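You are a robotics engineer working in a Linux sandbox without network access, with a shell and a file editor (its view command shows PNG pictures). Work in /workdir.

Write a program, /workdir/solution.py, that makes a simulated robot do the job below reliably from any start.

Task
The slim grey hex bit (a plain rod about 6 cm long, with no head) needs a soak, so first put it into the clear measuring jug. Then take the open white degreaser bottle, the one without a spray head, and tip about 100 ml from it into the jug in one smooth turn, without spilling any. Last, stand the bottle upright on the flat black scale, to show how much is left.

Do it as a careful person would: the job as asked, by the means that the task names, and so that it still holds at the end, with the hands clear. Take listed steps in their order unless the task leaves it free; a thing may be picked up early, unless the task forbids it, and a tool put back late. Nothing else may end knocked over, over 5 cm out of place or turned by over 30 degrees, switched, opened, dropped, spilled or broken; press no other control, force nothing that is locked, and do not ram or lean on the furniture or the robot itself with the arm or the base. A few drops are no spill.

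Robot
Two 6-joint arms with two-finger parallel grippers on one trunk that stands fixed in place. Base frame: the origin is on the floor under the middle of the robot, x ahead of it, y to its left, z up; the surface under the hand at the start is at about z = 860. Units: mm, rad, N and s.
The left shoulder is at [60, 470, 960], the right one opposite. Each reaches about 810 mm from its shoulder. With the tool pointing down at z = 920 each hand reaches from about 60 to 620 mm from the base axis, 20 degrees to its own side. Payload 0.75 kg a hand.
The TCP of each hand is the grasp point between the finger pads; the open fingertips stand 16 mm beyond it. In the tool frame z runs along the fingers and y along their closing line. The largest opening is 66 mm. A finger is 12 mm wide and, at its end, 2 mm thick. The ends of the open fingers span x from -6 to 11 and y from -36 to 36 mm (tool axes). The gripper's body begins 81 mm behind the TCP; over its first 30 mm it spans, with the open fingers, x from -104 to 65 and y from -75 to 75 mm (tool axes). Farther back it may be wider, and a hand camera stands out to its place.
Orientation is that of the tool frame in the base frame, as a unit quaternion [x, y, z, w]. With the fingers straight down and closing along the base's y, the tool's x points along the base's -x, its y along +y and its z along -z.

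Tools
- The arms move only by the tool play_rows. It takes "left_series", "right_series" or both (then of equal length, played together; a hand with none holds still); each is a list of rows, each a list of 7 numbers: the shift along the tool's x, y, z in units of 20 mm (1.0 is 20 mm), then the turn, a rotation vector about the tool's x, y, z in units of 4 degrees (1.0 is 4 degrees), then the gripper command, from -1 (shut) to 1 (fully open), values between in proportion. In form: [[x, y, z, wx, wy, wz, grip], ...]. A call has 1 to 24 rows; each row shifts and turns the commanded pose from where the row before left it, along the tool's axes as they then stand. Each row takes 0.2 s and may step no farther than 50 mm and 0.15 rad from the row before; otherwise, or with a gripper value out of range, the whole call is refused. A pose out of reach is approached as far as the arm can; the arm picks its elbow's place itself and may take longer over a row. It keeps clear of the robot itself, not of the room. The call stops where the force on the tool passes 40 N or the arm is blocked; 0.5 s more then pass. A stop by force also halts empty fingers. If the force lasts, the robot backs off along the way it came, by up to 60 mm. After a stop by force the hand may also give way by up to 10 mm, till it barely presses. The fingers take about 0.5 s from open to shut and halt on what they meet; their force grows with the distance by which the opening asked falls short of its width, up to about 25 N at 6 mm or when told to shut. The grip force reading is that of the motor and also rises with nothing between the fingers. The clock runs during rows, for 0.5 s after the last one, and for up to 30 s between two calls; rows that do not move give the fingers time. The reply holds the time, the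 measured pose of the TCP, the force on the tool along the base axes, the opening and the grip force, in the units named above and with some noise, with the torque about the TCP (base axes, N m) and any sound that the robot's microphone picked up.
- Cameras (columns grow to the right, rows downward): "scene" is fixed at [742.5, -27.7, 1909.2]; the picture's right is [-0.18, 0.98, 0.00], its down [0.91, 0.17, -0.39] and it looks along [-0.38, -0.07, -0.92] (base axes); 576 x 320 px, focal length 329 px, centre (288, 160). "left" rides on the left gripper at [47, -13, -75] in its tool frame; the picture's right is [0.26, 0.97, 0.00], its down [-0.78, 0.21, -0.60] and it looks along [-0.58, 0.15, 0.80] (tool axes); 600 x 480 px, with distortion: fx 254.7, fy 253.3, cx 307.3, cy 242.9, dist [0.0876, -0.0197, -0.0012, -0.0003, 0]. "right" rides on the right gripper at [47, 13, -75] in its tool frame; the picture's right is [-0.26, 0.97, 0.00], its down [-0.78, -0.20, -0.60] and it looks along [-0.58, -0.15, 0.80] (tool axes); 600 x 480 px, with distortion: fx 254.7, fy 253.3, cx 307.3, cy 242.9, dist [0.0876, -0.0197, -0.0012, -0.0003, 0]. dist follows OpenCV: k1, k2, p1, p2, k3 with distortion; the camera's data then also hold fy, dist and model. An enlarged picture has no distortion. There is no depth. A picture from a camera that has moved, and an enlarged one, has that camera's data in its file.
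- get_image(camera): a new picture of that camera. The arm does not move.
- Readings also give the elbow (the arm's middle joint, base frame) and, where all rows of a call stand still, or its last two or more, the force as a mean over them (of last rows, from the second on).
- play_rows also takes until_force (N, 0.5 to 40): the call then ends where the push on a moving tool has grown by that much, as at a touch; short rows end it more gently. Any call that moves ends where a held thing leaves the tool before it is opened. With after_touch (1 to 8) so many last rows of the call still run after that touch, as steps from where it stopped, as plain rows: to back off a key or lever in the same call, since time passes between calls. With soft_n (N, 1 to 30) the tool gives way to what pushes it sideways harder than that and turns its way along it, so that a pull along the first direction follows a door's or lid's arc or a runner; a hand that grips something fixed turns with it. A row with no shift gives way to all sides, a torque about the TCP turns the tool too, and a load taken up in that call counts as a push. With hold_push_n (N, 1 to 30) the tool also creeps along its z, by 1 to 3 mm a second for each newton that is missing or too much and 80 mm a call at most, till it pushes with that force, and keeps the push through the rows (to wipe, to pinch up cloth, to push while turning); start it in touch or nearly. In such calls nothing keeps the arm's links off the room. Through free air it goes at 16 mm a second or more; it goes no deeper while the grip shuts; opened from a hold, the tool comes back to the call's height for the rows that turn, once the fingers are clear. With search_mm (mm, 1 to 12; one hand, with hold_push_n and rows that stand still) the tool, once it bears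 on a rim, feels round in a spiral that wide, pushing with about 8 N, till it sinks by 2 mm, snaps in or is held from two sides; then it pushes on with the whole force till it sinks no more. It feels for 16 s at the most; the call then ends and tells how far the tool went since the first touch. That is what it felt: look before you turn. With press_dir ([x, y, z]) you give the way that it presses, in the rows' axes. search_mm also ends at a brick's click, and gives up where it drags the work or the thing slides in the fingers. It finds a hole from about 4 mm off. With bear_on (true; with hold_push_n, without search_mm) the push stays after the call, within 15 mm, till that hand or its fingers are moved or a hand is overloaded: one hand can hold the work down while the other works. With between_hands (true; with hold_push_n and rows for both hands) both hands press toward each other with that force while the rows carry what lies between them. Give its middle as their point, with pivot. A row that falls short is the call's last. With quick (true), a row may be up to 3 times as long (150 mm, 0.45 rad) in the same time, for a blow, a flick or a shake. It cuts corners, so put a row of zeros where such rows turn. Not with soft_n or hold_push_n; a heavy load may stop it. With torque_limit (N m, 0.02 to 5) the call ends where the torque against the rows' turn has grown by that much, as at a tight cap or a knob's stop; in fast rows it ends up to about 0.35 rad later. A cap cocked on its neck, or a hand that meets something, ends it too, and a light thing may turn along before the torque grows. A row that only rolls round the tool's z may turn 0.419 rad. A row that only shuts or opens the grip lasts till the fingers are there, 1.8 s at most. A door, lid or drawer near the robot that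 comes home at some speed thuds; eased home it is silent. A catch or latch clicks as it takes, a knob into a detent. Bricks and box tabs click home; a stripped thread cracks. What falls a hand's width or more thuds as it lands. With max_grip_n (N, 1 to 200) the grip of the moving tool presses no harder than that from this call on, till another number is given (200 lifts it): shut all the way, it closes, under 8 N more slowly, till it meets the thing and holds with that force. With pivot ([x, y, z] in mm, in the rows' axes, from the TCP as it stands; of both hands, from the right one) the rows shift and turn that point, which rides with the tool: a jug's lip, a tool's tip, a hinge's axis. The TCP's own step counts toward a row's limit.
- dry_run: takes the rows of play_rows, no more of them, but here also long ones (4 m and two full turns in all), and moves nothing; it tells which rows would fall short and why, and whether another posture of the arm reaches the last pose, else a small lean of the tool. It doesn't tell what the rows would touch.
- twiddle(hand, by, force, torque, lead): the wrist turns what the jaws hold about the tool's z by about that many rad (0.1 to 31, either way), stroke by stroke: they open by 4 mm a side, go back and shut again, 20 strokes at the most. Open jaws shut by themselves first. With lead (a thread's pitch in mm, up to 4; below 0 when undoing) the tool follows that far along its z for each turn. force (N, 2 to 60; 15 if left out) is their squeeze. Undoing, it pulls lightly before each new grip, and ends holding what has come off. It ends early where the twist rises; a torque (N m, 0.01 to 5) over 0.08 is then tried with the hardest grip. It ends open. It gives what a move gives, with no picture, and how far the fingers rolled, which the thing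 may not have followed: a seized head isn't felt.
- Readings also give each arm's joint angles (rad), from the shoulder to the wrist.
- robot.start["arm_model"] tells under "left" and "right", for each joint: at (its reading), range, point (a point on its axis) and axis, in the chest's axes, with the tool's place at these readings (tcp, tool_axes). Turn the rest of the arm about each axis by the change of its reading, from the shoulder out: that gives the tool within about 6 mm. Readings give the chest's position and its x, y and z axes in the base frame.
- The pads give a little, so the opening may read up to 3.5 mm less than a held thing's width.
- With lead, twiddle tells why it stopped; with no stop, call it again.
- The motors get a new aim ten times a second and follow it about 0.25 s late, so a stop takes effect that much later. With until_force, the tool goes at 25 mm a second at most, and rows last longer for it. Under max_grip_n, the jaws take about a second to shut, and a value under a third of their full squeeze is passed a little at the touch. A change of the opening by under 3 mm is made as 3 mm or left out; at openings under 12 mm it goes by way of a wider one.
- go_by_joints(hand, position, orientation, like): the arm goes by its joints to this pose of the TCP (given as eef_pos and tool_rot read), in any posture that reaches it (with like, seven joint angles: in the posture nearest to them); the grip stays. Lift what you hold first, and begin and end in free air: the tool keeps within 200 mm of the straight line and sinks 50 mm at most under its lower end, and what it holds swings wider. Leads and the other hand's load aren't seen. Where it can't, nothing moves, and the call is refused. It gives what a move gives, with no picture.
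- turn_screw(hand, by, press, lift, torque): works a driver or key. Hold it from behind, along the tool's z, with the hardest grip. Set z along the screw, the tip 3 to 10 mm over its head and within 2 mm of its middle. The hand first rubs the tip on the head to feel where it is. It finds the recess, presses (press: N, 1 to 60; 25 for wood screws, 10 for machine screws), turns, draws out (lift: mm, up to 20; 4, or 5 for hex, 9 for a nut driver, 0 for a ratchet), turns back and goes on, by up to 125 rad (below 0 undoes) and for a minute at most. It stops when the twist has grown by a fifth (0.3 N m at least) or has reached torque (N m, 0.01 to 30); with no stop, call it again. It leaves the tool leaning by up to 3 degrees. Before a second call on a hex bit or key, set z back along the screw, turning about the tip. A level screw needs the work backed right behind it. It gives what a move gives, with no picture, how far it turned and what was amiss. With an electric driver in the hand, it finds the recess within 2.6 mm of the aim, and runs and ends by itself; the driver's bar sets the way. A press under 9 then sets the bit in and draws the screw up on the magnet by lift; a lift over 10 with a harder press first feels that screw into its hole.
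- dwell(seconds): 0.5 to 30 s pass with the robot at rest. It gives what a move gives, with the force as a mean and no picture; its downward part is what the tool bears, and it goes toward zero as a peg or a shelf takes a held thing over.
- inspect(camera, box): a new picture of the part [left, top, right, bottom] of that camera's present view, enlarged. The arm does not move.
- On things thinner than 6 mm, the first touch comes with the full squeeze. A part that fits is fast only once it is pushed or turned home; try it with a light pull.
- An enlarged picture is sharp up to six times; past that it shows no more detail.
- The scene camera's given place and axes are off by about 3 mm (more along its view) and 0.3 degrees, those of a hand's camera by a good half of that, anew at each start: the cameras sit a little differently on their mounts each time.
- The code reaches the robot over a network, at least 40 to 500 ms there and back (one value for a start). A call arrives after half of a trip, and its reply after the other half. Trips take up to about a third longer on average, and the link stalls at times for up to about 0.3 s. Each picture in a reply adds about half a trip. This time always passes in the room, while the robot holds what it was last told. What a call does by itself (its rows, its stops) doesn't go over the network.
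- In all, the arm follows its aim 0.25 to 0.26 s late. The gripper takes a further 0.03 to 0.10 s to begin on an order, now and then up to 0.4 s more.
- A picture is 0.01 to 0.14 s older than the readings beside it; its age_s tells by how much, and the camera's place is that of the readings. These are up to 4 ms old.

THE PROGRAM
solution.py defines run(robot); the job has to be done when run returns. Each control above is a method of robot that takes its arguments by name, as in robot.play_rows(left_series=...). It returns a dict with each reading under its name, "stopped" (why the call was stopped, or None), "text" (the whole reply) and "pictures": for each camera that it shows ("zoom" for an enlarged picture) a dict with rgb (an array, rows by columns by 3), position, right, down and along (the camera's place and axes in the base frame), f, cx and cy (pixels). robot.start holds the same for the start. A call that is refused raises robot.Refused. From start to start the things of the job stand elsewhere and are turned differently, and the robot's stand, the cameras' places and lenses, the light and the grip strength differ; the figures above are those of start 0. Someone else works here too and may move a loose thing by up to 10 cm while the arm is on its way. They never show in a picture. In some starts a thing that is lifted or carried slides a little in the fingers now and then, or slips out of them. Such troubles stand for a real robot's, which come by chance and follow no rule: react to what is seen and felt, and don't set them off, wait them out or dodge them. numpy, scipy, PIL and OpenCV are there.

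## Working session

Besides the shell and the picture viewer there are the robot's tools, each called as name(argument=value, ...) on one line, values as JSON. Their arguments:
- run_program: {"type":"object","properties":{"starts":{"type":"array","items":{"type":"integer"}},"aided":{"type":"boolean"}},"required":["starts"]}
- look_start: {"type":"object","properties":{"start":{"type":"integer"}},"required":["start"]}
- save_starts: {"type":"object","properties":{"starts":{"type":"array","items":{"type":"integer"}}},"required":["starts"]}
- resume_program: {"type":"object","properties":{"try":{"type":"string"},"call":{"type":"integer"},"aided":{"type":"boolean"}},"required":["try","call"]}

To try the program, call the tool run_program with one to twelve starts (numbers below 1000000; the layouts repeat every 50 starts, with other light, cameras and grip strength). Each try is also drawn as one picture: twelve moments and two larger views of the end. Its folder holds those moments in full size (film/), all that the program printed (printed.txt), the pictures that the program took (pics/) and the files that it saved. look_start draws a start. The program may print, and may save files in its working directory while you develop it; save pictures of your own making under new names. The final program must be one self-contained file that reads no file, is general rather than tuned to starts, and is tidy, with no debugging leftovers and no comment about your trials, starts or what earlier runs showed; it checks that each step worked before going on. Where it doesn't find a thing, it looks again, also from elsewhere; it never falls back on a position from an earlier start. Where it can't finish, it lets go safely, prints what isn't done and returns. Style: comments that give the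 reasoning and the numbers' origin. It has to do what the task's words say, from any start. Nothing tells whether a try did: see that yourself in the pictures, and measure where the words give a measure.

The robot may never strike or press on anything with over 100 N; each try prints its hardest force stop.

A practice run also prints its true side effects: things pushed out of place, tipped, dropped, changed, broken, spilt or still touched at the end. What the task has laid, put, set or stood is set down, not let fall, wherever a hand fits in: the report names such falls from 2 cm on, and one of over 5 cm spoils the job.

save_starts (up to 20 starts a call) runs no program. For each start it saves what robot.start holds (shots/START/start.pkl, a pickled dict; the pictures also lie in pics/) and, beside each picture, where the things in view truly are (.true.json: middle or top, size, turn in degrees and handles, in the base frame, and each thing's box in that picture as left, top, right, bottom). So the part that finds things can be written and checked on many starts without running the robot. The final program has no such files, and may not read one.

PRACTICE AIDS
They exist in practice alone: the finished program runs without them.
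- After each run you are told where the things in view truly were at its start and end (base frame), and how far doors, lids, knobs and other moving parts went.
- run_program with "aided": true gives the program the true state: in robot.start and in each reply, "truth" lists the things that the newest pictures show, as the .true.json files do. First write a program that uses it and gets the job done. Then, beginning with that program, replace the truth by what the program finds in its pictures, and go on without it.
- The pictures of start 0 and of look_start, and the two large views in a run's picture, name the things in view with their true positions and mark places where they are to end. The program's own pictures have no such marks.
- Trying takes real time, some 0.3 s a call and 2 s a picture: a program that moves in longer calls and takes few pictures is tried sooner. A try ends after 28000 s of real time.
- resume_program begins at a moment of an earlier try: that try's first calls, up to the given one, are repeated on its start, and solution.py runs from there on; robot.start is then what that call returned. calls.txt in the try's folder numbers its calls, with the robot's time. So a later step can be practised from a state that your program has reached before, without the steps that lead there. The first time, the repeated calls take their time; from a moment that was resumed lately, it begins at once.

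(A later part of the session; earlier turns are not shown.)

```bash
cd /workdir; cat src/b_vision.py
```

```text
# ------------------------------------------------------------------------------------- pictures

class View:
    """A picture together with the camera that took it."""

    def __init__(self, picture):
        self.rgb = np.ascontiguousarray(picture["rgb"])
        self.at = np.array(picture["position"], float)
        u, _, vt = np.linalg.svd(np.c_[picture["right"], picture["down"], picture["along"]])
        self.axes = u @ vt  # the given axes are rounded, so not quite at right angles
        self.focal = np.array([picture["f"], picture.get("fy") or picture["f"]], float)
        self.centre = np.array([picture["cx"], picture["cy"]]) - 0.5  # pixel corner to pixel middle
        self.lens = None if picture.get("dist") is None else np.array(picture["dist"], float)

    @property
    def size(self):
        return np.array(self.rgb.shape[1::-1])

    def project(self, points):
        d = (np.asarray(points, float) - self.at) @ self.axes
        depth = np.maximum(d[..., 2], 1e-3)
        x, y = d[..., 0] / depth, d[..., 1] / depth
        if self.lens is not None:
            k1, k2, p1, p2, _ = self.lens
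            r2 = np.minimum(x * x + y * y, 3.0)  # the polynomial folds back outside the picture
            gain = 1 + k1 * r2 + k2 * r2 * r2
            x, y = (x * gain + 2 * p1 * x * y + p2 * (r2 + 2 * x * x),
                    y * gain + p1 * (r2 + 2 * y * y) + 2 * p2 * x * y)
        return np.stack([x, y], -1) * self.focal + self.centre

    def rays(self, pixels):
        xy = (np.reshape(pixels, (-1, 2)) - self.centre) / self.focal
        if self.lens is not None:
            xy = cv2.undistortPoints(xy[:, None], np.eye(3), self.lens)[:, 0]
        return unit(np.c_[xy, np.ones(len(xy))] @ self.axes.T).reshape(np.shape(pixels)[:-1] + (3,))

    def shows(self, pixels, margin=1):
        return np.all((pixels > margin) & (pixels < self.size - 1 - margin), -1)

    def moved(self, shift, rotation):
        """The same picture, as taken from a camera that is shifted and turned by so much."""
        other = copy.copy(self)
        other.at, other.axes = self.at + shift, rotation @ self.axes
        return other

    def box_round(self, point, radius):
        """A box for the zoom, of the picture's own shape, that holds a ball round the point."""
        half = radius * self.focal[1] / norm(point - self.at) * self.size / self.size[1]
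        half = np.clip(half, self.size / 12, self.size / 2)  # a zoom is sharp up to six times
        middle = np.clip(self.project(point), half, self.size - half)
        return [int(round(v)) for v in np.r_[middle - half, middle + half]]


def sample(image, pixels):
    """The image's values between its pixels; remap takes no side over 32767, hence the folding."""
    flat = np.asarray(pixels, np.float32).reshape(-1, 2)
    folded = np.r_[flat, np.zeros((-len(flat) % 1024, 2), np.float32)].reshape(-1, 1024, 2)
    values = cv2.remap(image, folded, None, cv2.INTER_LINEAR, borderMode=cv2.BORDER_REPLICATE)
    return values.reshape((-1,) + image.shape[2:])[:len(flat)].reshape(np.shape(pixels)[:-1] + image.shape[2:])


def blur(image, sigma):
    return cv2.GaussianBlur(image.astype(np.float32), (0, 0), sigma)


def tones(rgb, sigma):
    """Lightness, warmth (red over blue) and greenness, as logarithms: light and colour cast then
    only add a constant to each."""
    red, green, blue = np.moveaxis(np.log(blur(rgb, sigma) + 6), -1, 0)
    return np.dstack([(red + green + blue) / 3, red - blue, green - (red + blue) / 2])


def uncovered(view, *bodies):
    """1 where none of the bodies, each given by points on it, covers the picture."""
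    free = np.ones(view.rgb.shape[:2], np.float32)
    for points in bodies:
        cv2.fillConvexPoly(free, cv2.convexHull(np.clip(view.project(points), -9000, 9000).astype(np.int32)), 0)
    return free


def edge_tones(rgb, sigma):
    """Tones weighed for finding edges: colour tells things apart where shading does not."""
    return tones(rgb, sigma) * np.float32([0.55, 1.4, 2.3])


def stitch(whole, tiles, gain=3):
    """One enlarged picture from a camera's overlapping zooms."""
    big = copy.copy(whole)
    big.focal, big.centre = whole.focal * gain, (whole.centre + 0.5) * gain - 0.5
    coarse = cv2.resize(whole.rgb, None, fx=gain, fy=gain, interpolation=cv2.INTER_CUBIC).astype(np.float32)
    total, weight = 1e-3 * coarse, np.full(coarse.shape[:2] + (1,), 1e-3, np.float32)
    size = total.shape[1::-1]
    for tile in tiles:
        scale = big.focal / tile.focal
        warp = np.c_[np.diag(scale), big.centre - scale * tile.centre]
        ramps = [np.clip(np.minimum(np.arange(n), np.arange(n)[::-1]) / 30, 0, 1) for n in tile.size[::-1]]
        fade = cv2.warpAffine(np.outer(*ramps).astype(np.float32), warp, size)[..., None]
        part = fade * cv2.warpAffine(tile.rgb, warp, size, flags=cv2.INTER_CUBIC, borderMode=cv2.BORDER_REPLICATE)
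        total += part * (fade * coarse).sum((0, 1)) / part.sum((0, 1))  # each zoom has its own exposure
        weight += fade
    big.rgb = np.clip(total / weight, 0, 255).astype(np.uint8)
    return big


class Sheet:
    """A level grid onto which pictures are laid flat: rows run along x, columns along y."""

    def __init__(self, low, high, step):
        self.low, self.step = np.array(low, float), step
        self.xy = np.stack(np.meshgrid(*(np.arange(a, b, step) for a, b in zip(low, high)), indexing="ij"), -1)

    def points(self, height=0.0):
        return np.dstack([self.xy, np.full(self.xy.shape[:2], BENCH + height)])

    def lay(self, view, image, height=0.0):
        """The image on the plane that far over the bench, and which cells it covers."""
        pixels = view.project(self.points(height))
        return sample(image, pixels), view.shows(pixels)

    def read(self, image, points):
        return sample(image, ((points[..., :2] - self.low) / self.step)[..., ::-1])

    def peaks(self, score, count, apart):
        """The best places, each so far from the better ones, as (row, column) pairs."""
        score = score.copy()
        for _ in range(count):
            cell = np.unravel_index(score.argmax(), score.shape)
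            yield cell
            score[norm(self.xy - self.xy[cell]) < apart] = -np.inf


BENCH_AREA = (150, -640), (910, 640)  # what the hands' cameras can cover
WORK_AREA = (180, -520), (800, 480)  # where a hand could take or leave a thing


# ------------------------------------------------------------------- the bench as the reference

def wood_tone(view):
    """The tones of the bench top: the commonest colour where the picture looks down on it. Warm
    colours count for more, as under a warm lamp even grey things are a little warm."""
    rays = view.rays(np.dstack(np.meshgrid(*(np.arange(0, n, 6) for n in view.size))))
    ahead = view.at[0] + rays[..., 0] * (BENCH - view.at[2]) / np.minimum(rays[..., 2], -0.3)
    tone = tones(view.rgb[::6, ::6], 0.5)[(rays[..., 2] < -0.3) & (ahead > WORK_AREA[0][0])]
    warm = tone[(tone[:, 1] > 0.12) & (tone[:, 0] > 3.2)]
    if len(warm) < 20:
        return np.full(3, 9.0)  # like nothing in any picture
    counts, edges = np.histogram(warm[:, 1], np.arange(0.12, 1.3, 0.02), weights=warm[:, 1])
    commonest = edges[np.convolve(counts, np.hanning(9), "same").argmax()] + 0.01
    return np.median(warm[np.abs(warm[:, 1] - commonest) < 0.1], axis=0)


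def wood_mask(rgb, valid, wood):
    """Where bare bench shows; the limits span its planks, stains and soft shadows."""
    mask = valid & np.all(np.abs(tones(rgb, 1.2) - wood) < [0.6, 0.16, 0.06], -1)
    mask = cv2.morphologyEx(mask.astype(np.uint8), cv2.MORPH_CLOSE, np.ones((3, 3), np.uint8))
    return cv2.erode(mask, np.ones((7, 7), np.uint8)) > 0


def grain(lightness, mask, fine, wide):
    """The wood's pattern between two scales, with nothing from outside the mask."""
    mask = mask.astype(np.float32)
    sharp, smooth = (blur(lightness * mask, s) / (blur(mask, s) + 1e-4) for s in (fine, wide))
    return np.clip(sharp - smooth, -0.1, 0.1) * mask


class BenchMap:
    """The bench top from above, made from the scene camera's stitched zooms."""

    PATCH = 12  # half a patch in cells of 2 mm: wider than a plank, yet hardly bent by 6 degrees

    def __init__(self, view):
        fine = Sheet(*BENCH_AREA, 1)
        rgb, valid = fine.lay(view, view.rgb)
        wood = wood_mask(rgb, valid, wood_tone(view))
        self.sheet = Sheet(*BENCH_AREA, 2)
        self.wood = wood[::2, ::2]
        self.near_edge = self.sheet.xy[np.argmax(self.wood.mean(1) > 0.15), 0, 0]  # its x
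        self.score = 0  # DEV
        self.grain = np.ascontiguousarray(grain(tones(rgb, 0.3)[..., 0], wood, 2, 14)[::2, ::2])

    def locate(self, view, doubt):
        """The shift and rotation that put a hand's camera where it truly is, or None.

        doubt scales the search: 1 covers the 6 degrees and the millimetres that readings miss by."""
        pixels = np.dstack(np.meshgrid(*(np.arange(2, n, 4) for n in view.size)))
        steep = (view.rays(pixels)[..., 2] < -0.3).astype(np.uint8)  # flatter rays smear the grain
        wood = wood_mask(view.rgb, cv2.resize(steep, tuple(view.size)) > 0, wood_tone(view))
        image = np.dstack([tones(view.rgb, 0.6)[..., 0], wood.astype(np.float32)])
        spread = np.array([8, 8, 8, 0.04, 0.04, 0.04])
        shift, rotation, score = np.zeros(3), np.eye(3), 0.0
        for reach, scale in ((int(30 * doubt), doubt), (6, 0.2)):
            guess = view.moved(shift, rotation)
            patches = self._match_patches(guess, image, reach)
            if patches is None:
                return None
            step, score = self._best_step(guess, *patches, spread * scale)
            shift, rotation = shift + step[:3], turn(step[3:]) @ rotation
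        self.score = score  # DEV
        # The score is a mean squared correlation: about 0.1 by chance, 0.3 to 0.8 when in place.
        return (shift, rotation) if score > 0.22 else None

    def _match_patches(self, view, image, reach):
        """For each patch of bare wood: its place, its weight and how well it fits at each offset."""
        flat, valid = self.sheet.lay(view, image)
        mask = (valid & (flat[..., 1] > 0.99)).astype(np.float32)
        pattern = grain(flat[..., 0], mask, 1, 7)
        padded = np.pad(self.grain, reach)
        half, found = self.PATCH, []
        for i, j in itertools.product(*(range(half, n - half, half) for n in mask.shape)):
            own = np.s_[i - half:i + half, j - half:j + half]
            cover = mask[own].mean()
            if cover < 0.4 or self.wood[own].mean() < 0.1:
                continue
            around = padded[i - half:i + half + 2 * reach, j - half:j + half + 2 * reach]
            energy = np.maximum(cv2.matchTemplate(around ** 2, mask[own], cv2.TM_CCORR), 0) + 0.03
            fit = cv2.matchTemplate(around, pattern[own], cv2.TM_CCORR)
            fit /= np.sqrt(energy * ((pattern[own] ** 2).sum() + 0.01))
            found.append((np.r_[self.sheet.xy[i, j], BENCH], cover, np.maximum(fit, 0) ** 2))
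        found = sorted(found, key=lambda patch: norm(patch[0] - view.at) / patch[1])[:400]  # near and whole ones
        return [np.array(column) for column in zip(*found)] if len(found) >= 20 else None

    def _best_step(self, view, places, weights, fits, spread):
        """The camera's step that suits all patches best. Grain repeats, so there are many false
        peaks: a population of trial steps is bred rather than one of them improved."""
        rays = places - view.at
        weights = weights * np.clip(-unit(rays)[:, 2] / 0.6, 0, 1) ** 2
        width = fits.shape[1]
        stack = fits.reshape(-1, width).astype(np.float32)

        def scores(steps):
            turned = rays @ np.swapaxes(turn(steps[:, 3:]), 1, 2)
            eyes = view.at + steps[:, None, :3]
            hits = eyes + turned * ((BENCH - eyes[..., 2:]) / np.minimum(turned[..., 2:], -1))
            cells = (hits - places)[..., :2] / self.sheet.step + width // 2
            within = np.all((cells >= 0) & (cells <= width - 1), -1)
            cells[..., 0] += np.arange(len(places)) * width
            return (sample(stack, cells[..., ::-1]) * within) @ weights - 0.02 * ((steps / spread) ** 2).sum(1)

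        random = np.random.default_rng(0)
        steps = random.normal(size=(int(100 * width), 6)) * spread
        values = scores(steps)
        for generation in range(25):
            kept = np.argsort(-values)[:max(40, 5 * width - 20 * generation)]
            a, b, c = steps[kept][random.integers(len(kept), size=(3, 600))]
            bred = a + (b - c) * random.uniform(0.1, 0.8, (600, 1)) + random.normal(size=(600, 6)) * spread / 100
            steps, values = np.r_[steps[kept], bred], np.r_[values[kept], scores(bred)]
        return steps[values.argmax()], values.max() / weights.sum()


# ------------------------------------------------------------------------- shapes of the things
# All sizes were measured on the things in enlarged pictures. Origins lie on the surface under them.

BIT_LENGTH, BIT_THICKNESS = 60.0, 10.0  # along its own x
SCALE_HALF, SCALE_TOP, PAN_AHEAD = np.array([108.0, 83.0]), 18.0, 18.0  # the display takes the near end
JUG_HEIGHT, JUG_RIM, JUG_BASE, JUG_FLOOR = 145.0, 59.0, 48.5, 4.0  # the handle is along its own x
JUG_HANDLE_END, JUG_HANDLE_HALF, JUG_SPOUT_END = 101.0, 11.0, 71.0
BOTTLE_HEIGHT, BOTTLE_RADIUS, NECK_RADIUS, MOUTH_RADIUS = 188.0, 35.0, 14.0, 12.6
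FLANGE_HEIGHT, FLANGE_RADIUS = 171.0, 16.9  # a green ring, 2 mm thick, at the foot of the neck
BOTTLE_PROFILE = np.array([(0, 31), (2, 34), (6, 35), (127, 35), (131, 34.6), (135, 33.4),
                           (166, 14.8), (169, 14), (188, 14)], float).T  # heights, radii


def bottle_radius(height):
    return np.interp(height, *BOTTLE_PROFILE, left=0, right=0)


def ring(radius, height, count):
    """Points and tangents of a level circle."""
    angles = np.arange(count) * 2 * np.pi / count
    return radius * level(angles) + height * UP, level(angles + np.pi / 2)


def stroke(start, end, count):
    """Points and tangents of a straight edge."""
    points = np.linspace(start, end, count).astype(float)
    return points, np.tile(unit(points[-1] - points[0]), (count, 1))


def joined(parts):
    return tuple(np.concatenate(column) for column in zip(*parts))


def flanks(eye, heights, radii, slopes):
    """Where the sight lines from the eye graze an upright round body, on both sides."""
    cosine = (radii + slopes * (eye[2] - heights)) / max(norm(eye[:2]), 1e-3)
    real = np.abs(cosine) < 1
    parts = []
    for side in (1, -1):
        outward = level(heading_of(eye) + side * np.arccos(cosine[real]))
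        parts.append((radii[real, None] * outward + heights[real, None] * UP, slopes[real, None] * outward + UP))
    return parts


def bottle_outline(eye):
    """The bottle's edges that show from the eye, in its own axes."""
    heights = np.r_[10:126:4, 136:166:2.5, 175:187:2]
    slopes = bottle_radius(heights + 0.5) - bottle_radius(heights - 0.5)
    parts = flanks(eye, heights, bottle_radius(heights), slopes)
    outward, tangents = ring(1, 0, 40)
    for low, high in ((127, 135), (0.2, 6)):  # the rounded shoulder and foot, seen end on
        heights = np.linspace(low, high, 17)
        radii = bottle_radius(heights)
        skin = outward[:, None] * radii[:, None] + heights[:, None] * UP
        facing = ((outward[:, None] - np.gradient(radii, heights)[:, None] * UP) * (eye - skin)).sum(-1)
        grazed = facing[:, 1:] * facing[:, :-1] < 0
        parts.append((skin[np.arange(40), grazed.argmax(1)][grazed.any(1)], tangents[grazed.any(1)]))
    near = outward @ unit(eye * [1, 1, 0])
    parts.append((FLANGE_RADIUS * outward + (FLANGE_HEIGHT - 0.8 * np.sign(near))[:, None] * UP, tangents))
    parts.append(((NECK_RADIUS * outward + (FLANGE_HEIGHT + 0.9) * UP)[near > 0.3], tangents[near > 0.3]))
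    parts.append(((NECK_RADIUS * outward + BOTTLE_HEIGHT * UP)[near < 0], tangents[near < 0]))
    parts.append(ring(MOUTH_RADIUS + 0.1, BOTTLE_HEIGHT, 30))
    points, tangents = joined(parts)
    sight = points[:, None] + unit(eye - points)[:, None] * np.r_[2:30:2, 30:200:6][:, None]
    hidden = np.any(norm(sight[..., :2]) < bottle_radius(sight[..., 2]) - 1, axis=1)
    return points[~hidden], tangents[~hidden]


def jug_outline(eye):
    """Rim with spout, base, flanks and handle top of the jug; being clear, it hides none of them."""
    angles = np.linspace(-np.pi, np.pi, 90, endpoint=False)
    radii = JUG_RIM + (JUG_SPOUT_END - JUG_RIM) * np.exp(-((np.pi - np.abs(angles)) / 0.35) ** 2)
    rim = radii[:, None] * level(angles) + (JUG_HEIGHT - 1) * UP
    heights = np.arange(10.0, 110, 8)
    slopes = np.full(len(heights), (JUG_RIM - JUG_BASE) / JUG_HEIGHT)
    handle = [stroke((63, y, 130), (90, y, 128), 8) for y in (JUG_HANDLE_HALF, -JUG_HANDLE_HALF)]
    return joined([(rim, np.roll(rim, -1, 0) - np.roll(rim, 1, 0)), ring(JUG_BASE, 2, 40), *handle,
                   *flanks(eye, heights, JUG_BASE + slopes * heights, slopes)])


def scale_outline(eye):
    """The straight parts of the scale's top edge."""
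    x, y = SCALE_HALF
    return joined([stroke((s * x, 20 - y, SCALE_TOP), (s * x, y - 20, SCALE_TOP), 20) for s in (1, -1)] +
                  [stroke((20 - x, s * y, SCALE_TOP), (x - 20, s * y, SCALE_TOP), 28) for s in (1, -1)])


# --------------------------------------------------------------------------- finding the things

def seen_edges(view, pose, points, tangents):
    """The pixels of outline points, and the directions across the outline there."""
    pixels = view.project(place(pose, points))
    along = unit(view.project(place(pose, points + 0.1 * unit(tangents))) - pixels)
    return pixels, along[..., ::-1] * [1, -1]


def fit_edges(view, outline, pose, slack, reach=5.0, hinge=0.0, free=None):
    """Moves a shape until its outline lies on the picture's edges.

    slack tells how far it may plausibly shift along and turn about the base axes; turns are about
    the point that lies `hinge` up its own z. Returns the pose and the share of the outline found."""
    slack = np.array(slack, float) + 1e-6
    pivot = pose.at + hinge * pose.axes[:, 2]
    per_mm = view.focal[0] / norm(pivot - view.at)
    tone = edge_tones(view.rgb, max(0.8, 0.2 * per_mm))

    def stepped(step):
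        rotation = turn(step[3:] * slack[3:])
        return Pose(pivot + step[:3] * slack[:3] + rotation @ (pose.at - pivot), rotation @ pose.axes)

    step, share = np.zeros(6), 0.0
    for width in np.geomspace(reach, 0.8, 8):
        now = stepped(step)
        points, tangents = outline((view.at - now.at) @ now.axes)
        pixels, across = seen_edges(view, now, points, tangents)
        usable = view.shows(pixels, 3)
        if free is not None:
            usable &= sample(free, pixels) > 0.9
        if usable.mean() < 0.3:
            return now, 0.0
        points, pixels, across = points[usable], pixels[usable], across[usable]
        offsets, strength = nearest_edges(tone, pixels, across, max(2.5, width * per_mm), max(0.8, per_mm / 4))

        def misses(trial):
            return (((view.project(place(stepped(trial), points)) - pixels) * across).sum(1) - offsets) / per_mm

        before = misses(step)
        slopes = np.stack([(misses(step + d) - before) * 100 for d in np.eye(6) / 100], 1)
        change, tolerance = np.zeros(6), max(0.3 * width, 0.5 / per_mm)
        for _ in range(6):  # least squares that take ever less notice of stray edges
            weights = strength / (1 + ((before + slopes @ change) / tolerance) ** 2) ** 2 / (2 * tolerance) ** 2
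            change = -np.linalg.solve((slopes.T * weights) @ slopes + np.eye(6), (slopes.T * weights) @ before + step)
        step = step + change
        share = np.mean((np.abs(misses(step)) < max(1.0, 0.8 / per_mm)) * strength)
    return stepped(step), share


def nearest_edges(tone, pixels, across, width, half_step):
    """For each pixel, the offset to a near and clear edge along `across`, and its strength (0 to 1)."""
    offsets = np.linspace(-width, width, 2 * int(1.5 * width) + 1)
    line = pixels[:, None] + offsets[:, None] * across[:, None]
    rise = norm(sample(tone, line + half_step * across[:, None]) - sample(tone, line - half_step * across[:, None]))
    peak = (rise[:, 1:-1] >= rise[:, :-2]) & (rise[:, 1:-1] > rise[:, 2:])
    merit = peak * (rise / (rise + 0.1) * np.exp(-0.85 * (offsets / width) ** 2))[:, 1:-1]
    rows, best = np.arange(len(pixels)), merit.argmax(1)
    a, b, c = (rise[rows, best + k] for k in range(3))
    between = np.clip(0.5 * (a - c) / np.minimum(a - 2 * b + c, -1e-9), -0.5, 0.5)
    return offsets[best + 1] + between * (offsets[1] - offsets[0]), np.clip(b / 0.08, 0, 1) * peak[rows, best]


def edge_directions(tone):
    """Each pixel's edge direction as a doubled angle, alike for faint and for strong edges."""
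    gradient = cv2.Sobel(tone, -1, 1, 0, scale=1 / 8) + 1j * cv2.Sobel(tone, -1, 0, 1, scale=1 / 8)
    doubled = (gradient ** 2).sum(-1) / ((np.abs(gradient) ** 2).sum(-1) + 0.015 ** 2)
    return np.dstack([doubled.real, doubled.imag]).astype(np.float32)


def outline_score(view, directions, pose, outline):
    """How well the picture's edges run along an outline: 0 by chance, up to 1."""
    pixels, across = seen_edges(view, pose, *outline((view.at - pose.at) @ pose.axes))
    doubled = np.stack([across[:, 0] ** 2 - across[:, 1] ** 2, 2 * across[:, 0] * across[:, 1]], 1)
    return np.mean((sample(directions, pixels) * doubled).sum(1) * view.shows(pixels))


def shows_in_place(view, pose, outline):
    """Whether enough of a thing's outline shows within a few mm of where it should be."""
    fitted, share = fit_edges(view, outline, pose, (3, 3, 1, 0, 0, 0.03), reach=4)
    score = outline_score(view, edge_directions(edge_tones(view.rgb, 1.0)), fitted, outline)
    NOTE("in place", fitted.at - pose.at, share, score)
    return score > 0.33 and norm(fitted.at - pose.at) < 8


def circle_scores(view, sheet, radius, height):
    """For each cell, how well edges run round a level circle above it. Straight grain cancels out."""
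    rgb, valid = sheet.lay(view, view.rgb, height)
    directions = edge_directions(edge_tones(rgb, 0.9)) * valid[..., None]
    cells = np.arange(-int(radius + 4), int(radius + 4) + 1, sheet.step)
    spot = cells + 1j * cells[:, None]
    band = np.exp(-0.5 * ((np.abs(spot) - radius) / 1.2) ** 2)
    kernel = band / band.sum() * np.exp(2j * np.angle(spot))
    return cv2.filter2D(directions[..., 0], -1, kernel.real) + cv2.filter2D(directions[..., 1], -1, kernel.imag)


def oblong_scores(sheet, image, half, border, headings):
    """For each cell, how well the image is 1 in a rectangle round it and 0 along all four sides,
    and the rectangle's best heading. The worst end counts, so that a cable is no rod."""
    reach = int((norm(half) + 2 * border) / sheet.step)
    cells = np.arange(-reach, reach + 1) * sheet.step
    scores = []
    for heading in headings:
        spots = np.stack(np.meshgrid(cells, cells, indexing="ij"), -1) @ about(2, heading)[:2, :2]

        def mean_over(middle, size):
            kernel = np.clip((size - np.abs(spots - middle)) / sheet.step + 0.5, 0, 1).prod(-1)
            return cv2.filter2D(image, -1, kernel / kernel.sum())

        ends = [mean_over((s * (half[0] + border), 0), (border / 2, half[1] + border)) for s in (1, -1)]
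        sides = [mean_over((0, s * (half[1] + border)), (half[0], border / 2)) for s in (1, -1)]
        scores.append(mean_over((0, 0), half) - 2 * np.maximum(*ends) - (sides[0] + sides[1]) / 2)
    return np.max(scores, 0), headings[np.argmax(scores, 0)]


def greyness(view, sheet, height):
    """Per cell: 0 for the wood's colour up to 1 for none, and the lightness against the wood's."""
    rgb, valid = sheet.lay(view, view.rgb, height)
    tone, wood = tones(rgb, 0.7), wood_tone(view)
    grey = np.clip((wood[1] - tone[..., 1] - 0.1) / 0.25, 0, 1)  # wood is about 0.5 warmer than grey
    return (grey * valid).astype(np.float32), tone[..., 0] - wood[0]


# Each finder searches an area ((x, y) low, (x, y) high) of the bench and gives a pose or None.

def find_jug(view, area):
    sheet = Sheet(*area, 1)
    score = circle_scores(view, sheet, JUG_RIM, JUG_HEIGHT - 1) + circle_scores(view, sheet, JUG_BASE - 1, 3) / 2
    cell = next(sheet.peaks(score, 1, 0))
    directions = edge_directions(edge_tones(view.rgb, 0.9))
    jug = max((standing(*sheet.xy[cell], heading) for heading in np.radians(np.arange(0, 360, 3))),
              key=lambda pose: outline_score(view, directions, pose, jug_outline))
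    jug, _ = fit_edges(view, jug_outline, jug, (5, 5, 0, 0, 0, 0.1), reach=3)
    NOTE("jug", jug.at, score[cell], outline_score(view, directions, jug, jug_outline))
    return jug if score[cell] > 0.5 and outline_score(view, directions, jug, jug_outline) > 0.35 else None


def find_bottle(view, area, raised=0.0):
    """Only the open bottle has a round mouth, ring and shoulder at these heights."""
    sheet = Sheet(*area, 1)
    grey, lightness = greyness(view, sheet, raised + 150)
    circles = (MOUTH_RADIUS + 0.4, BOTTLE_HEIGHT), (FLANGE_RADIUS, FLANGE_HEIGHT), (BOTTLE_RADIUS - 0.3, 130)
    score = blur(grey * (lightness > -0.35), 14) + sum(circle_scores(view, sheet, r, raised + z) for r, z in circles) / 2
    guesses = [shifted(standing(*sheet.xy[cell]), raised * UP) for cell in sheet.peaks(score, 3, 40)]
    fits = [fit_edges(view, bottle_outline, guess, (5, 5, 0, 0, 0, 0), reach=3, hinge=150) for guess in guesses
            if view.shows(view.project(guess.at + 150 * UP), 20)]
    bottle, share = max(fits, key=lambda fit: fit[1], default=(standing(0, 0), 0))
    NOTE("bottle", bottle.at, [f[1] for f in fits])
    return bottle if share > 0.52 else None


def find_scale(view, area):
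    sheet = Sheet(*area, 4)
    grey, lightness = greyness(view, sheet, SCALE_TOP)
    dark = np.maximum(0.7 * grey, lightness < -0.7).astype(np.float32)  # its gloss may look light grey
    score, headings = oblong_scores(sheet, dark, SCALE_HALF, 10, np.radians(np.arange(-90, 90, 5)))
    cell = next(sheet.peaks(score, 1, 0))
    scale, share = fit_edges(view, scale_outline, standing(*sheet.xy[cell], headings[cell]),
                             (5, 5, 0, 0, 0, 0.1), reach=8)
    NOTE("scale", scale.at, score[cell], share)
    return scale if score[cell] > 0.55 or score[cell] > 0.3 and share > 0.4 else None  # it may be partly hidden


def find_bit(view, area, least=0.58):
    """The dull grey rod of the bit's size that lies by itself. It scores about 0.8; a bolt, which
    is thinner and shines brighter than the wood, about 0.4."""
    sheet = Sheet(*area, 1)
    grey, lightness = greyness(view, sheet, BIT_THICKNESS / 2)
    dull = grey * np.interp(lightness, [-0.15, 0.05], [1, 0.55]).astype(np.float32)
    half = np.array([BIT_LENGTH, BIT_THICKNESS]) / 2
    score, headings = oblong_scores(sheet, dull, half, 5, np.radians(np.arange(-90, 90, 6)))
    cell = next(sheet.peaks(score, 1, 0))
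    NOTE("bit", sheet.xy[cell], [score[c] for c in sheet.peaks(score, 3, 40)])
    return standing(*sheet.xy[cell], headings[cell]) if score[cell] > least else None


def finger_outline(gap):
    """The dark edges of both fingers as the hand's camera sees them, in the tool's axes."""
    parts = []
    for side in (1, -1):
        for start, end, count in (((0.3, 0, 15.9), (5.8, 0, 15.9), 10),  # the tip
                                  ((-2.8, 0.4, 12.3), (-16.5, 4.1, -26), 16),  # the pad's far edge
                                  ((8.2, 5.0, 12.9), (13.8, 16.3, -14), 16)):  # the finger's back
            ends = (np.array([start, end]) + [0, gap / 2, 0]) * [1, side, 1]
            parts.append(stroke(*ends, count))
    return joined(parts)
```

```bash
cd /workdir; cat src/b_zliquid.py
```

```text
# ----------------------------------------------------------------------------------- the liquid

BORE, BOTTLE_FLOOR, NECK_FOOT = 34.0, 2.0, 169.0  # the bottle inside; its wall is 1 mm thick
JUG_BORE, JUG_TAPER = JUG_BASE - 1.5, (JUG_RIM - JUG_BASE) / JUG_HEIGHT  # the jug inside


def tint(rgb):
    """Green over red, as a logarithm: the degreaser takes the red out of whatever lies behind it."""
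    smooth = np.log(blur(rgb, 1.0) + 6)
    return smooth[..., 1] - smooth[..., 0]


def rise(profiles, half):
    """Along the first axis, the mean of so many values after each place less that of those before."""
    return correlate1d(profiles, np.r_[[-1] * half, 0, [1] * half] / half, axis=0, mode="nearest")


def read_fill(view, bottle):
    """The ml in the upright bottle, from the liquid's edge on the far wall as it shows through the
    mouth; or None."""
    eye = (view.at - bottle.at) @ bottle.axes
    heights = np.arange(130, 5, -0.5)
    wall = BORE * level(heading_of(-eye) + np.linspace(-0.5, 0.5, 41)) + heights[:, None, None] * UP
    shows = np.all([norm((eye + (wall - eye) * (z - eye[2]) / (wall[..., 2:] - eye[2]))[..., :2]) < MOUTH_RADIUS - 1
                    for z in (NECK_FOOT, BOTTLE_HEIGHT)], 0)
    rows = shows.sum(1) > 8
    if rows.sum() < 40:
        return None
    profile = (sample(tint(view.rgb), view.project(place(bottle, wall))) * shows)[rows].sum(1) / shows[rows].sum(1)
    steps = rise(profile, 10)
    NOTE("fill", heights[rows][steps.argmax()], steps.max(), heights[rows][[0, -1]])
    return np.pi * BORE ** 2 * (heights[rows][steps.argmax()] - BOTTLE_FLOOR) / 1000 if steps.max() > 0.025 else None


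def read_jug(view, jug):
    """The ml in the jug, seen from the side. The pool's depth is taken between its own lower edge
    and its surface all round the wall, so that neither the camera's error nor waves count much."""
    heights = np.arange(-8, 36, 0.25)
    bore = JUG_BORE + JUG_TAPER * np.maximum(heights, 0)
    arc = level(heading_of(jug.at - view.at) + np.linspace(-1.1, 1.1, 80)) * bore[:, None, None]
    far, near = view.project(jug.at + np.array([arc, -arc]) + heights[:, None, None] * UP)
    tinted, greenness = tint(view.rgb), tones(view.rgb, 1.0)[..., 2]

    def edge(image, wall, sign):
        """At each height, the share of the wall along which the image clearly rises (1) or falls (-1)."""
        return np.clip(sign * rise(sample(image, wall), 8) / 0.25, 0, 1).mean(1)

    def middle(strength):
        """The middle of the highest hump, which waves make wide."""
        peak = heights[gaussian_filter1d(strength, 4).argmax()]
        near_peak = np.abs(heights - peak) < 3
        return np.average(heights[near_peak], weights=(strength[near_peak] - strength[near_peak].min()) ** 2 + 1e-9)

    floor = edge(tinted, near, 1) * (heights < 12)
    NOTE("floor", floor.max())
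    if floor.max() < 0.35:
        return 0.0
    surface = (edge(tinted, far, -1) + edge(greenness, near, -1)) * (heights > middle(floor) + 1)
    depth = middle(surface) - middle(floor)
    NOTE("gauge", middle(floor), floor.max(), surface.max())
    return np.pi * (JUG_BORE + JUG_TAPER * (JUG_FLOOR + depth / 2)) ** 2 * depth / 1000


def head_table():
    """How high the liquid stands over the mouth's lower lip, as a function of tilt and ml in the bottle."""
    height, across = np.meshgrid(np.arange(BOTTLE_FLOOR + 1, BOTTLE_HEIGHT, 2), np.arange(-BORE, BORE, 0.5) + 0.25)
    cells = 2 * np.sqrt(np.maximum((bottle_radius(height) - 1) ** 2 - across ** 2, 0)).ravel() / 1000
    tilts, volumes, heads = np.radians(np.arange(0, 120, 1.0)), np.arange(0, 560, 4.0), []
    for tilt in tilts:
        over_lip = ((height - BOTTLE_HEIGHT) * np.cos(tilt) - (across - MOUTH_RADIUS) * np.sin(tilt)).ravel()
        order = over_lip.argsort()
        heads.append(np.interp(volumes, np.cumsum(cells[order]), over_lip[order]))
    return RegularGridInterpolator((tilts, volumes), heads, bounds_error=False, fill_value=0)


class Stream:
    """Reckons what runs into the jug. The lip is a weir, whose flow goes with the square of the head.
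    A degree of tilt is worth some 15 ml, so the sum is kept for many errors of the tilt at once,
    and the readings of the jug decide between them."""

    WEIR = 0.245  # ml/s at a head of 1 mm: a round weir of the mouth's size, with a coefficient of 0.45
    ERRORS, LIKELY_ERROR = np.radians(np.linspace(-4, 4, 81)), np.radians(0.7)
    SCATTER, OFFSET = 4.0, 4.0  # ml: what waves do to one reading, and the viewpoint to all of them

    def __init__(self, in_bottle, in_jug):
        self.head, self.total = head_table(), in_bottle + in_jug
        self.volumes, self.flows = np.full(len(self.ERRORS), float(in_jug)), np.zeros(len(self.ERRORS))
        self.misses = np.zeros((0, len(self.ERRORS)))

    def tilt_for(self, volume, flow):
        """The least tilt at which so many ml/s still run when the jug has that volume."""
        tilts = np.radians(np.arange(20, 110, 0.1))
        return tilts[np.argmax((self.head((tilts, self.total - volume)) > np.sqrt(flow / self.WEIR)) | (tilts == tilts[-1]))]

    def run(self, tilts, seconds):
        """So much time passes, while the bottle goes evenly from one of the tilts to the next."""
        steps = int(seconds / 0.05) + 1
        for tilt in np.interp(np.linspace(0, 1, steps), np.linspace(0, 1, len(tilts)), tilts):
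            self.flows = self.WEIR * np.maximum(self.head((tilt + self.ERRORS, self.total - self.volumes)), 0) ** 2
            self.volumes = self.volumes + self.flows * seconds / steps

    def note(self, reading):
        """Wave crests make a shallow pool look deeper: by the scale, 50 ml read as 65 and 100 ml as 100."""
        self.misses = np.r_[self.misses, [reading - (30 + 0.7 * self.volumes)]]

    def estimate(self):
        """The ml in the jug and the ml/s that are running."""
        shared = self.misses.sum(0) ** 2 / (len(self.misses) + (self.SCATTER / self.OFFSET) ** 2)
        misfit = ((self.misses ** 2).sum(0) - shared) / self.SCATTER ** 2 + (self.ERRORS / self.LIKELY_ERROR) ** 2
        return np.average([self.volumes, self.flows], 1, np.exp((misfit.min() - misfit) / 2))
```

```bash
cd /workdir; cat src/c_arm.py
```

```text
# ----------------------------------------------------------------------------------------- arms

# From robot.start["arm_model"]. Joints: turn, shoulder, elbow, forearm roll, wrist bend, tool roll.
UPPER_ARM, FOREARM, HAND_LENGTH = np.array([60.0, 0.0, 300.0]), 300.0, 200.0
# The wrist stays bent one way, away from the straight posture in which both rolls would race. The
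# elbow stays bent too: near straight, its friction reads as a force that stops the arm in free air.
JOINT_RANGE = np.array([(-3.05, 3.05), (-1.0, 1.22), (0.63, 3.1), (-3.05, 3.05), (0.16, 2.19), (-3.05, 3.05)]).T
SPARE_SHARES = np.array([1, 1, 3.4, 1, 1, 1])  # at long reach, a few mm take much of the elbow's range
PARKED = np.array([0.0, -0.34, 1.58, 0.0, 1.9, 0.0])  # hand down, 30 cm over the bench, off to its side
LOOKING_DOWN = np.array([0.0, 0.0, 1.15, 0.0, 1.75, 0.0])  # postures of the right arm, as high as that
LOOKING_AHEAD = np.array([0.0, -0.2, 1.75, -1.2, 0.7, -2.0])
MIRROR = np.array([-1, 1, 1, -1, 1, -1])
FULL_GAP = 66.0


def arm_points(shoulder, joints):
    """Elbow, wrist and tool pose for joint angles."""
    q = np.moveaxis(joints, -1, 0)
    elbow = shoulder + about(2, q[0]) @ about(1, q[1]) @ UPPER_ARM
    forearm = about(2, q[0]) @ about(1, q[1] + q[2])
    wrist = elbow + FOREARM * forearm[..., 2]
    axes = forearm @ about(2, q[3]) @ about(1, q[4]) @ about(2, q[5])
    return elbow, wrist, Pose(wrist + HAND_LENGTH * axes[..., 2], axes)


def arm_joints(shoulder, pose):
    """Joint angles for tool poses, elbow up. Out of reach the elbow comes out straight, so out of range."""
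    wrist = pose.at - HAND_LENGTH * pose.axes[..., 2] - shoulder
    span, upper = norm(wrist), norm(UPPER_ARM)
    slope = np.arctan2(norm(wrist[..., :2]), wrist[..., 2])
    at_shoulder = np.arccos(np.clip((upper ** 2 + span ** 2 - FOREARM ** 2) / (2 * upper * span), -1, 1))
    at_wrist = np.arccos(np.clip((FOREARM ** 2 + span ** 2 - upper ** 2) / (2 * FOREARM * span), -1, 1))
    lean, forearm = slope - at_shoulder - np.arctan2(UPPER_ARM[0], UPPER_ARM[2]), slope + at_wrist
    m = np.swapaxes(about(2, heading_of(wrist)) @ about(1, forearm), -1, -2) @ pose.axes
    return np.stack([heading_of(wrist), lean, forearm - lean, heading_of(m[..., 2]),
                     np.arccos(np.clip(m[..., 2, 2], -1, 1)), np.arctan2(m[..., 2, 1], -m[..., 2, 0])], -1)


def tool_axes(heading, pitch, roll):
    """A tool that points along a heading and so far below level; at roll 0 its camera is underneath."""
    return about(2, heading) @ about(1, np.pi / 2 + np.asarray(pitch)) @ about(2, roll)


def between(start, end, step=8.0, lever=150.0):
    """Poses along the straight way from one pose to another; a turn counts as its arc at the lever's end."""
    rotation = turn_of(end.axes @ start.axes.T)
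    shares = np.linspace(0, 1, 2 + int(max(norm(end.at - start.at), lever * norm(rotation)) / step))[:, None]
    return Pose(start.at + shares * (end.at - start.at), turn(shares * rotation) @ start.axes)


def shifted(pose, shift):
    return Pose(pose.at + shift, pose.axes)


class Arm:
    """One arm. Its poses are the true ones: the readings, corrected by what its camera has seen."""

    # How far the zero of each joint and the shoulder's place (rad, mm) are likely to be off.
    LIKELY_ERRORS = np.array([0.02, 0.02, 0.02, 0.05, 0.03, 0.05, 7, 7, 2])

    def __init__(self, robot, side):
        self.robot, self.side = robot, side
        self.shoulder = np.array([60.0, 470.0 if side == "left" else -470.0, 960.0])
        self.reply = robot.start
        self.aim = self.read_pose  # the commanded pose, from which the next row counts
        self.opening = FULL_GAP  # the commanded gap
        self.errors = np.zeros(9)
        self.sightings = []  # joint readings, each with the place and axes that the tool truly had
        self.mount = None  # where the camera truly sits, against its given place, in tool axes
        self.caution = 1.0  # the share of the usual room that plans leave to obstacles and joint limits
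        self.way_out = None  # in a tight place, the pose from which the hand came in
        # Friction and weight: how far each joint's command must lead it to move it down and up.
        self.lead = np.array([(-3, -36, -6, -5, -5, -4), (3, 0, 6, 5, 5, 4)]) / 1000

    def reading(self, name):
        return self.reply[f"{self.side}_{name}"]

    @property
    def gap(self):
        return self.reading("finger_gap")

    @property
    def read_pose(self):
        return Pose(np.array(self.reading("eef_pos"), float), Rotation.from_quat(self.reading("tool_rot")).as_matrix())

    @property
    def pose(self):
        return self.true_pose(self.solve(self.read_pose), self.errors)

    @property
    def joints(self):
        return self.solve(self.pose)

    def tool(self, joints):
        return arm_points(self.shoulder, joints)[2]

    def solve(self, poses):
        return arm_joints(self.shoulder, poses)

    def true_pose(self, read_joints, errors):
        return shifted(self.tool(read_joints + errors[:6]), errors[6:])

    def as_read(self, joints):
        """The joint readings at which the tool truly stands where these joints would put it."""
        return self.solve(shifted(self.tool(joints), -self.errors[6:])) - self.errors[:6]

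    def reaches(self, joints, spare=0.07):
        """Whether the joints stay in range; the spare is for the command's lead and later corrections."""
        read, spare = self.as_read(joints), min(spare, spare * self.caution) * SPARE_SHARES
        return np.all((read > JOINT_RANGE[0] + spare) & (read < JOINT_RANGE[1] - spare), -1)

    def can_follow(self, path, spare=0.07):
        return self.reaches(path, spare).all() and np.abs(np.diff(path, axis=0)).max(initial=0) < 0.4

    def sighted_at(self, pose):
        """Fits the errors to all sightings, each good to about 1 mm and 0.2 degrees; the last counts most."""
        self.sightings.append((self.solve(self.read_pose), *pose))
        read, at, axes = map(np.array, zip(*self.sightings))
        weights = np.r_[[0.5] * (len(at) - 1), 1][:, None]

        def misses(scaled):
            tool = self.true_pose(read, scaled * self.LIKELY_ERRORS)
            return np.r_[(np.c_[at - tool.at, 300 * turn_of(axes @ tool.axes.swapaxes(1, 2))] * weights).ravel(), scaled]

        self.errors = least_squares(misses, self.errors / self.LIKELY_ERRORS, loss="soft_l1", f_scale=1.5).x * self.LIKELY_ERRORS

    def view(self, picture):
        """A picture of this hand, with the camera where it is believed to be."""
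        view, read, true = View(picture), self.read_pose, self.pose
        local = (view.at - read.at) @ read.axes + (0 if self.mount is None else self.mount)
        return view.moved(true.at + true.axes @ local - view.at, true.axes @ read.axes.T)

    def play(self, aims, **options):
        """Sends commanded poses as rows, with more in between where a row may not step so far."""
        aims = [Pose(*part) for last, aim in zip([self.aim, *aims], aims) for part in [*zip(*between(last, aim, 48, 330))][1:]]
        for first in range(0, len(aims), 24):
            batch = aims[first:first + 24]
            rows = [[*map(float, (aim.at - last.at) @ last.axes / 20),
                     *map(float, np.degrees(turn_of(last.axes.T @ aim.axes)) / 4), 2 * self.opening / FULL_GAP - 1]
                    for last, aim in zip([self.aim, *batch], batch)]
            self.reply, self.aim = self.robot.play_rows(**{f"{self.side}_series": rows}, **options), batch[-1]
            FORCE(self)
            if self.reply["stopped"]:
                self.aim = self.read_pose  # a stop leaves the command where the hand is
                raise Trouble(f"the {self.side} hand was stopped: {self.reply['stopped']}")
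            if np.abs(self.solve(self.aim) - self.solve(self.read_pose))[:3].max() > 0.16:
                self.settle_at(self.solve(self.read_pose))
                raise Trouble(f"the {self.side} arm fell short of its way")

    def settle_at(self, read_joints):
        """A move by the robot's own planner, after which the command is known again."""
        self.aim = self.tool(read_joints)
        mirror = MIRROR if self.side == "left" else 1  # the left arm counts its turns the other way
        self.reply = self.robot.go_by_joints(hand=self.side, position=self.aim.at.tolist(),
                                             orientation=Rotation.from_matrix(self.aim.axes).as_quat().tolist(),
                                             like=np.insert(read_joints * mirror, 2, 0).tolist())

    def step_through(self, stations, pressing=False):
        """Moves to one posture a row, each joint led by what it needs for its direction. Unless the
        hand is pressing on something, what a joint then lacks shows the lead for the next time."""
        if not self.reaches(stations, -0.02).all():
            raise Trouble(f"the way is out of the {self.side} arm's reach")
        before, stations = self.solve(self.read_pose), self.as_read(stations)
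        lead, aims, sense = self.solve(self.aim) - before, [], np.zeros(6)
        for last, station in zip([before, *stations], stations):
            sense = np.where(np.abs(station - last) > 0.001, np.sign(station - last), sense)
            wanted = np.where(sense > 0, self.lead[1], np.where(sense < 0, self.lead[0], lead))
            lead = lead + np.clip(wanted - lead, -0.02, 0.02) if len(stations) > 1 else wanted
            aims.append(self.tool(station + lead))
        self.play(aims)
        after = self.solve(self.read_pose)
        moved, short = (after - before) * sense > 0.002, stations[-1] - after
        for j in () if pressing else np.flatnonzero(sense):
            upward = int(sense[j] > 0)
            change = np.clip(lead[j] + short[j] - self.lead[upward, j], -0.02, 0.02)
            self.lead[upward, j] += change
            self.lead[1 - upward, j] += change / 2 * moved[j]
        self.lead.sort(axis=0)  # friction never helps
        LEAD(self, sense, short)

    def follow(self, path, step=25.0, pressing=False):
        """Moves along a path of joint angles, easing in and out, by about `step` mm a row at most."""
        if not self.can_follow(path, -0.02):
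            raise Trouble(f"the way is out of the {self.side} arm's reach")
        poses = self.tool(path)
        turns = norm(turn_of(poses.axes[1:] @ np.swapaxes(poses.axes[:-1], 1, 2)))
        way = np.r_[0, np.cumsum(np.maximum(norm(np.diff(poses.at, axis=0)), 230 * turns) + 1e-9)]
        count = int(way[-1] / step + min(3, way[-1] / 8)) + 1
        pace = np.minimum(np.minimum(np.arange(count) + 1, count - np.arange(count)), 4)
        stations = np.stack([np.interp(np.cumsum(pace) / pace.sum() * way[-1], way, q) for q in path.T], 1)
        self.step_through(stations, pressing)

    def line_to(self, pose, step=15.0, within=None, pressing=False):
        """Moves the tool straight to a pose; with `within`, creeps on till it is that near."""
        for _ in range(4 if within else 1):
            self.follow(self.solve(between(self.pose, pose)), step, pressing)
            if within and norm(self.pose.at - pose.at) < within:
                break
        NOTE("line", self.side, self.pose.at - pose.at, np.degrees(turn_of(self.pose.axes @ pose.axes.T)), _)

    def back_out(self):
        """Leaves a tight place by the straight way on which the hand came in."""
        way_out, self.way_out = self.way_out, None
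        if way_out is not None:
            self.line_to(way_out)

    def ease(self):
        """Takes the strain off the joints, which otherwise creep on by some millimetres."""
        self.play([self.tool(self.solve(self.read_pose) + self.lead.mean(0))])

    def grip(self, opening, **options):
        self.opening = opening
        self.play([self.aim] * 4, **options)
```

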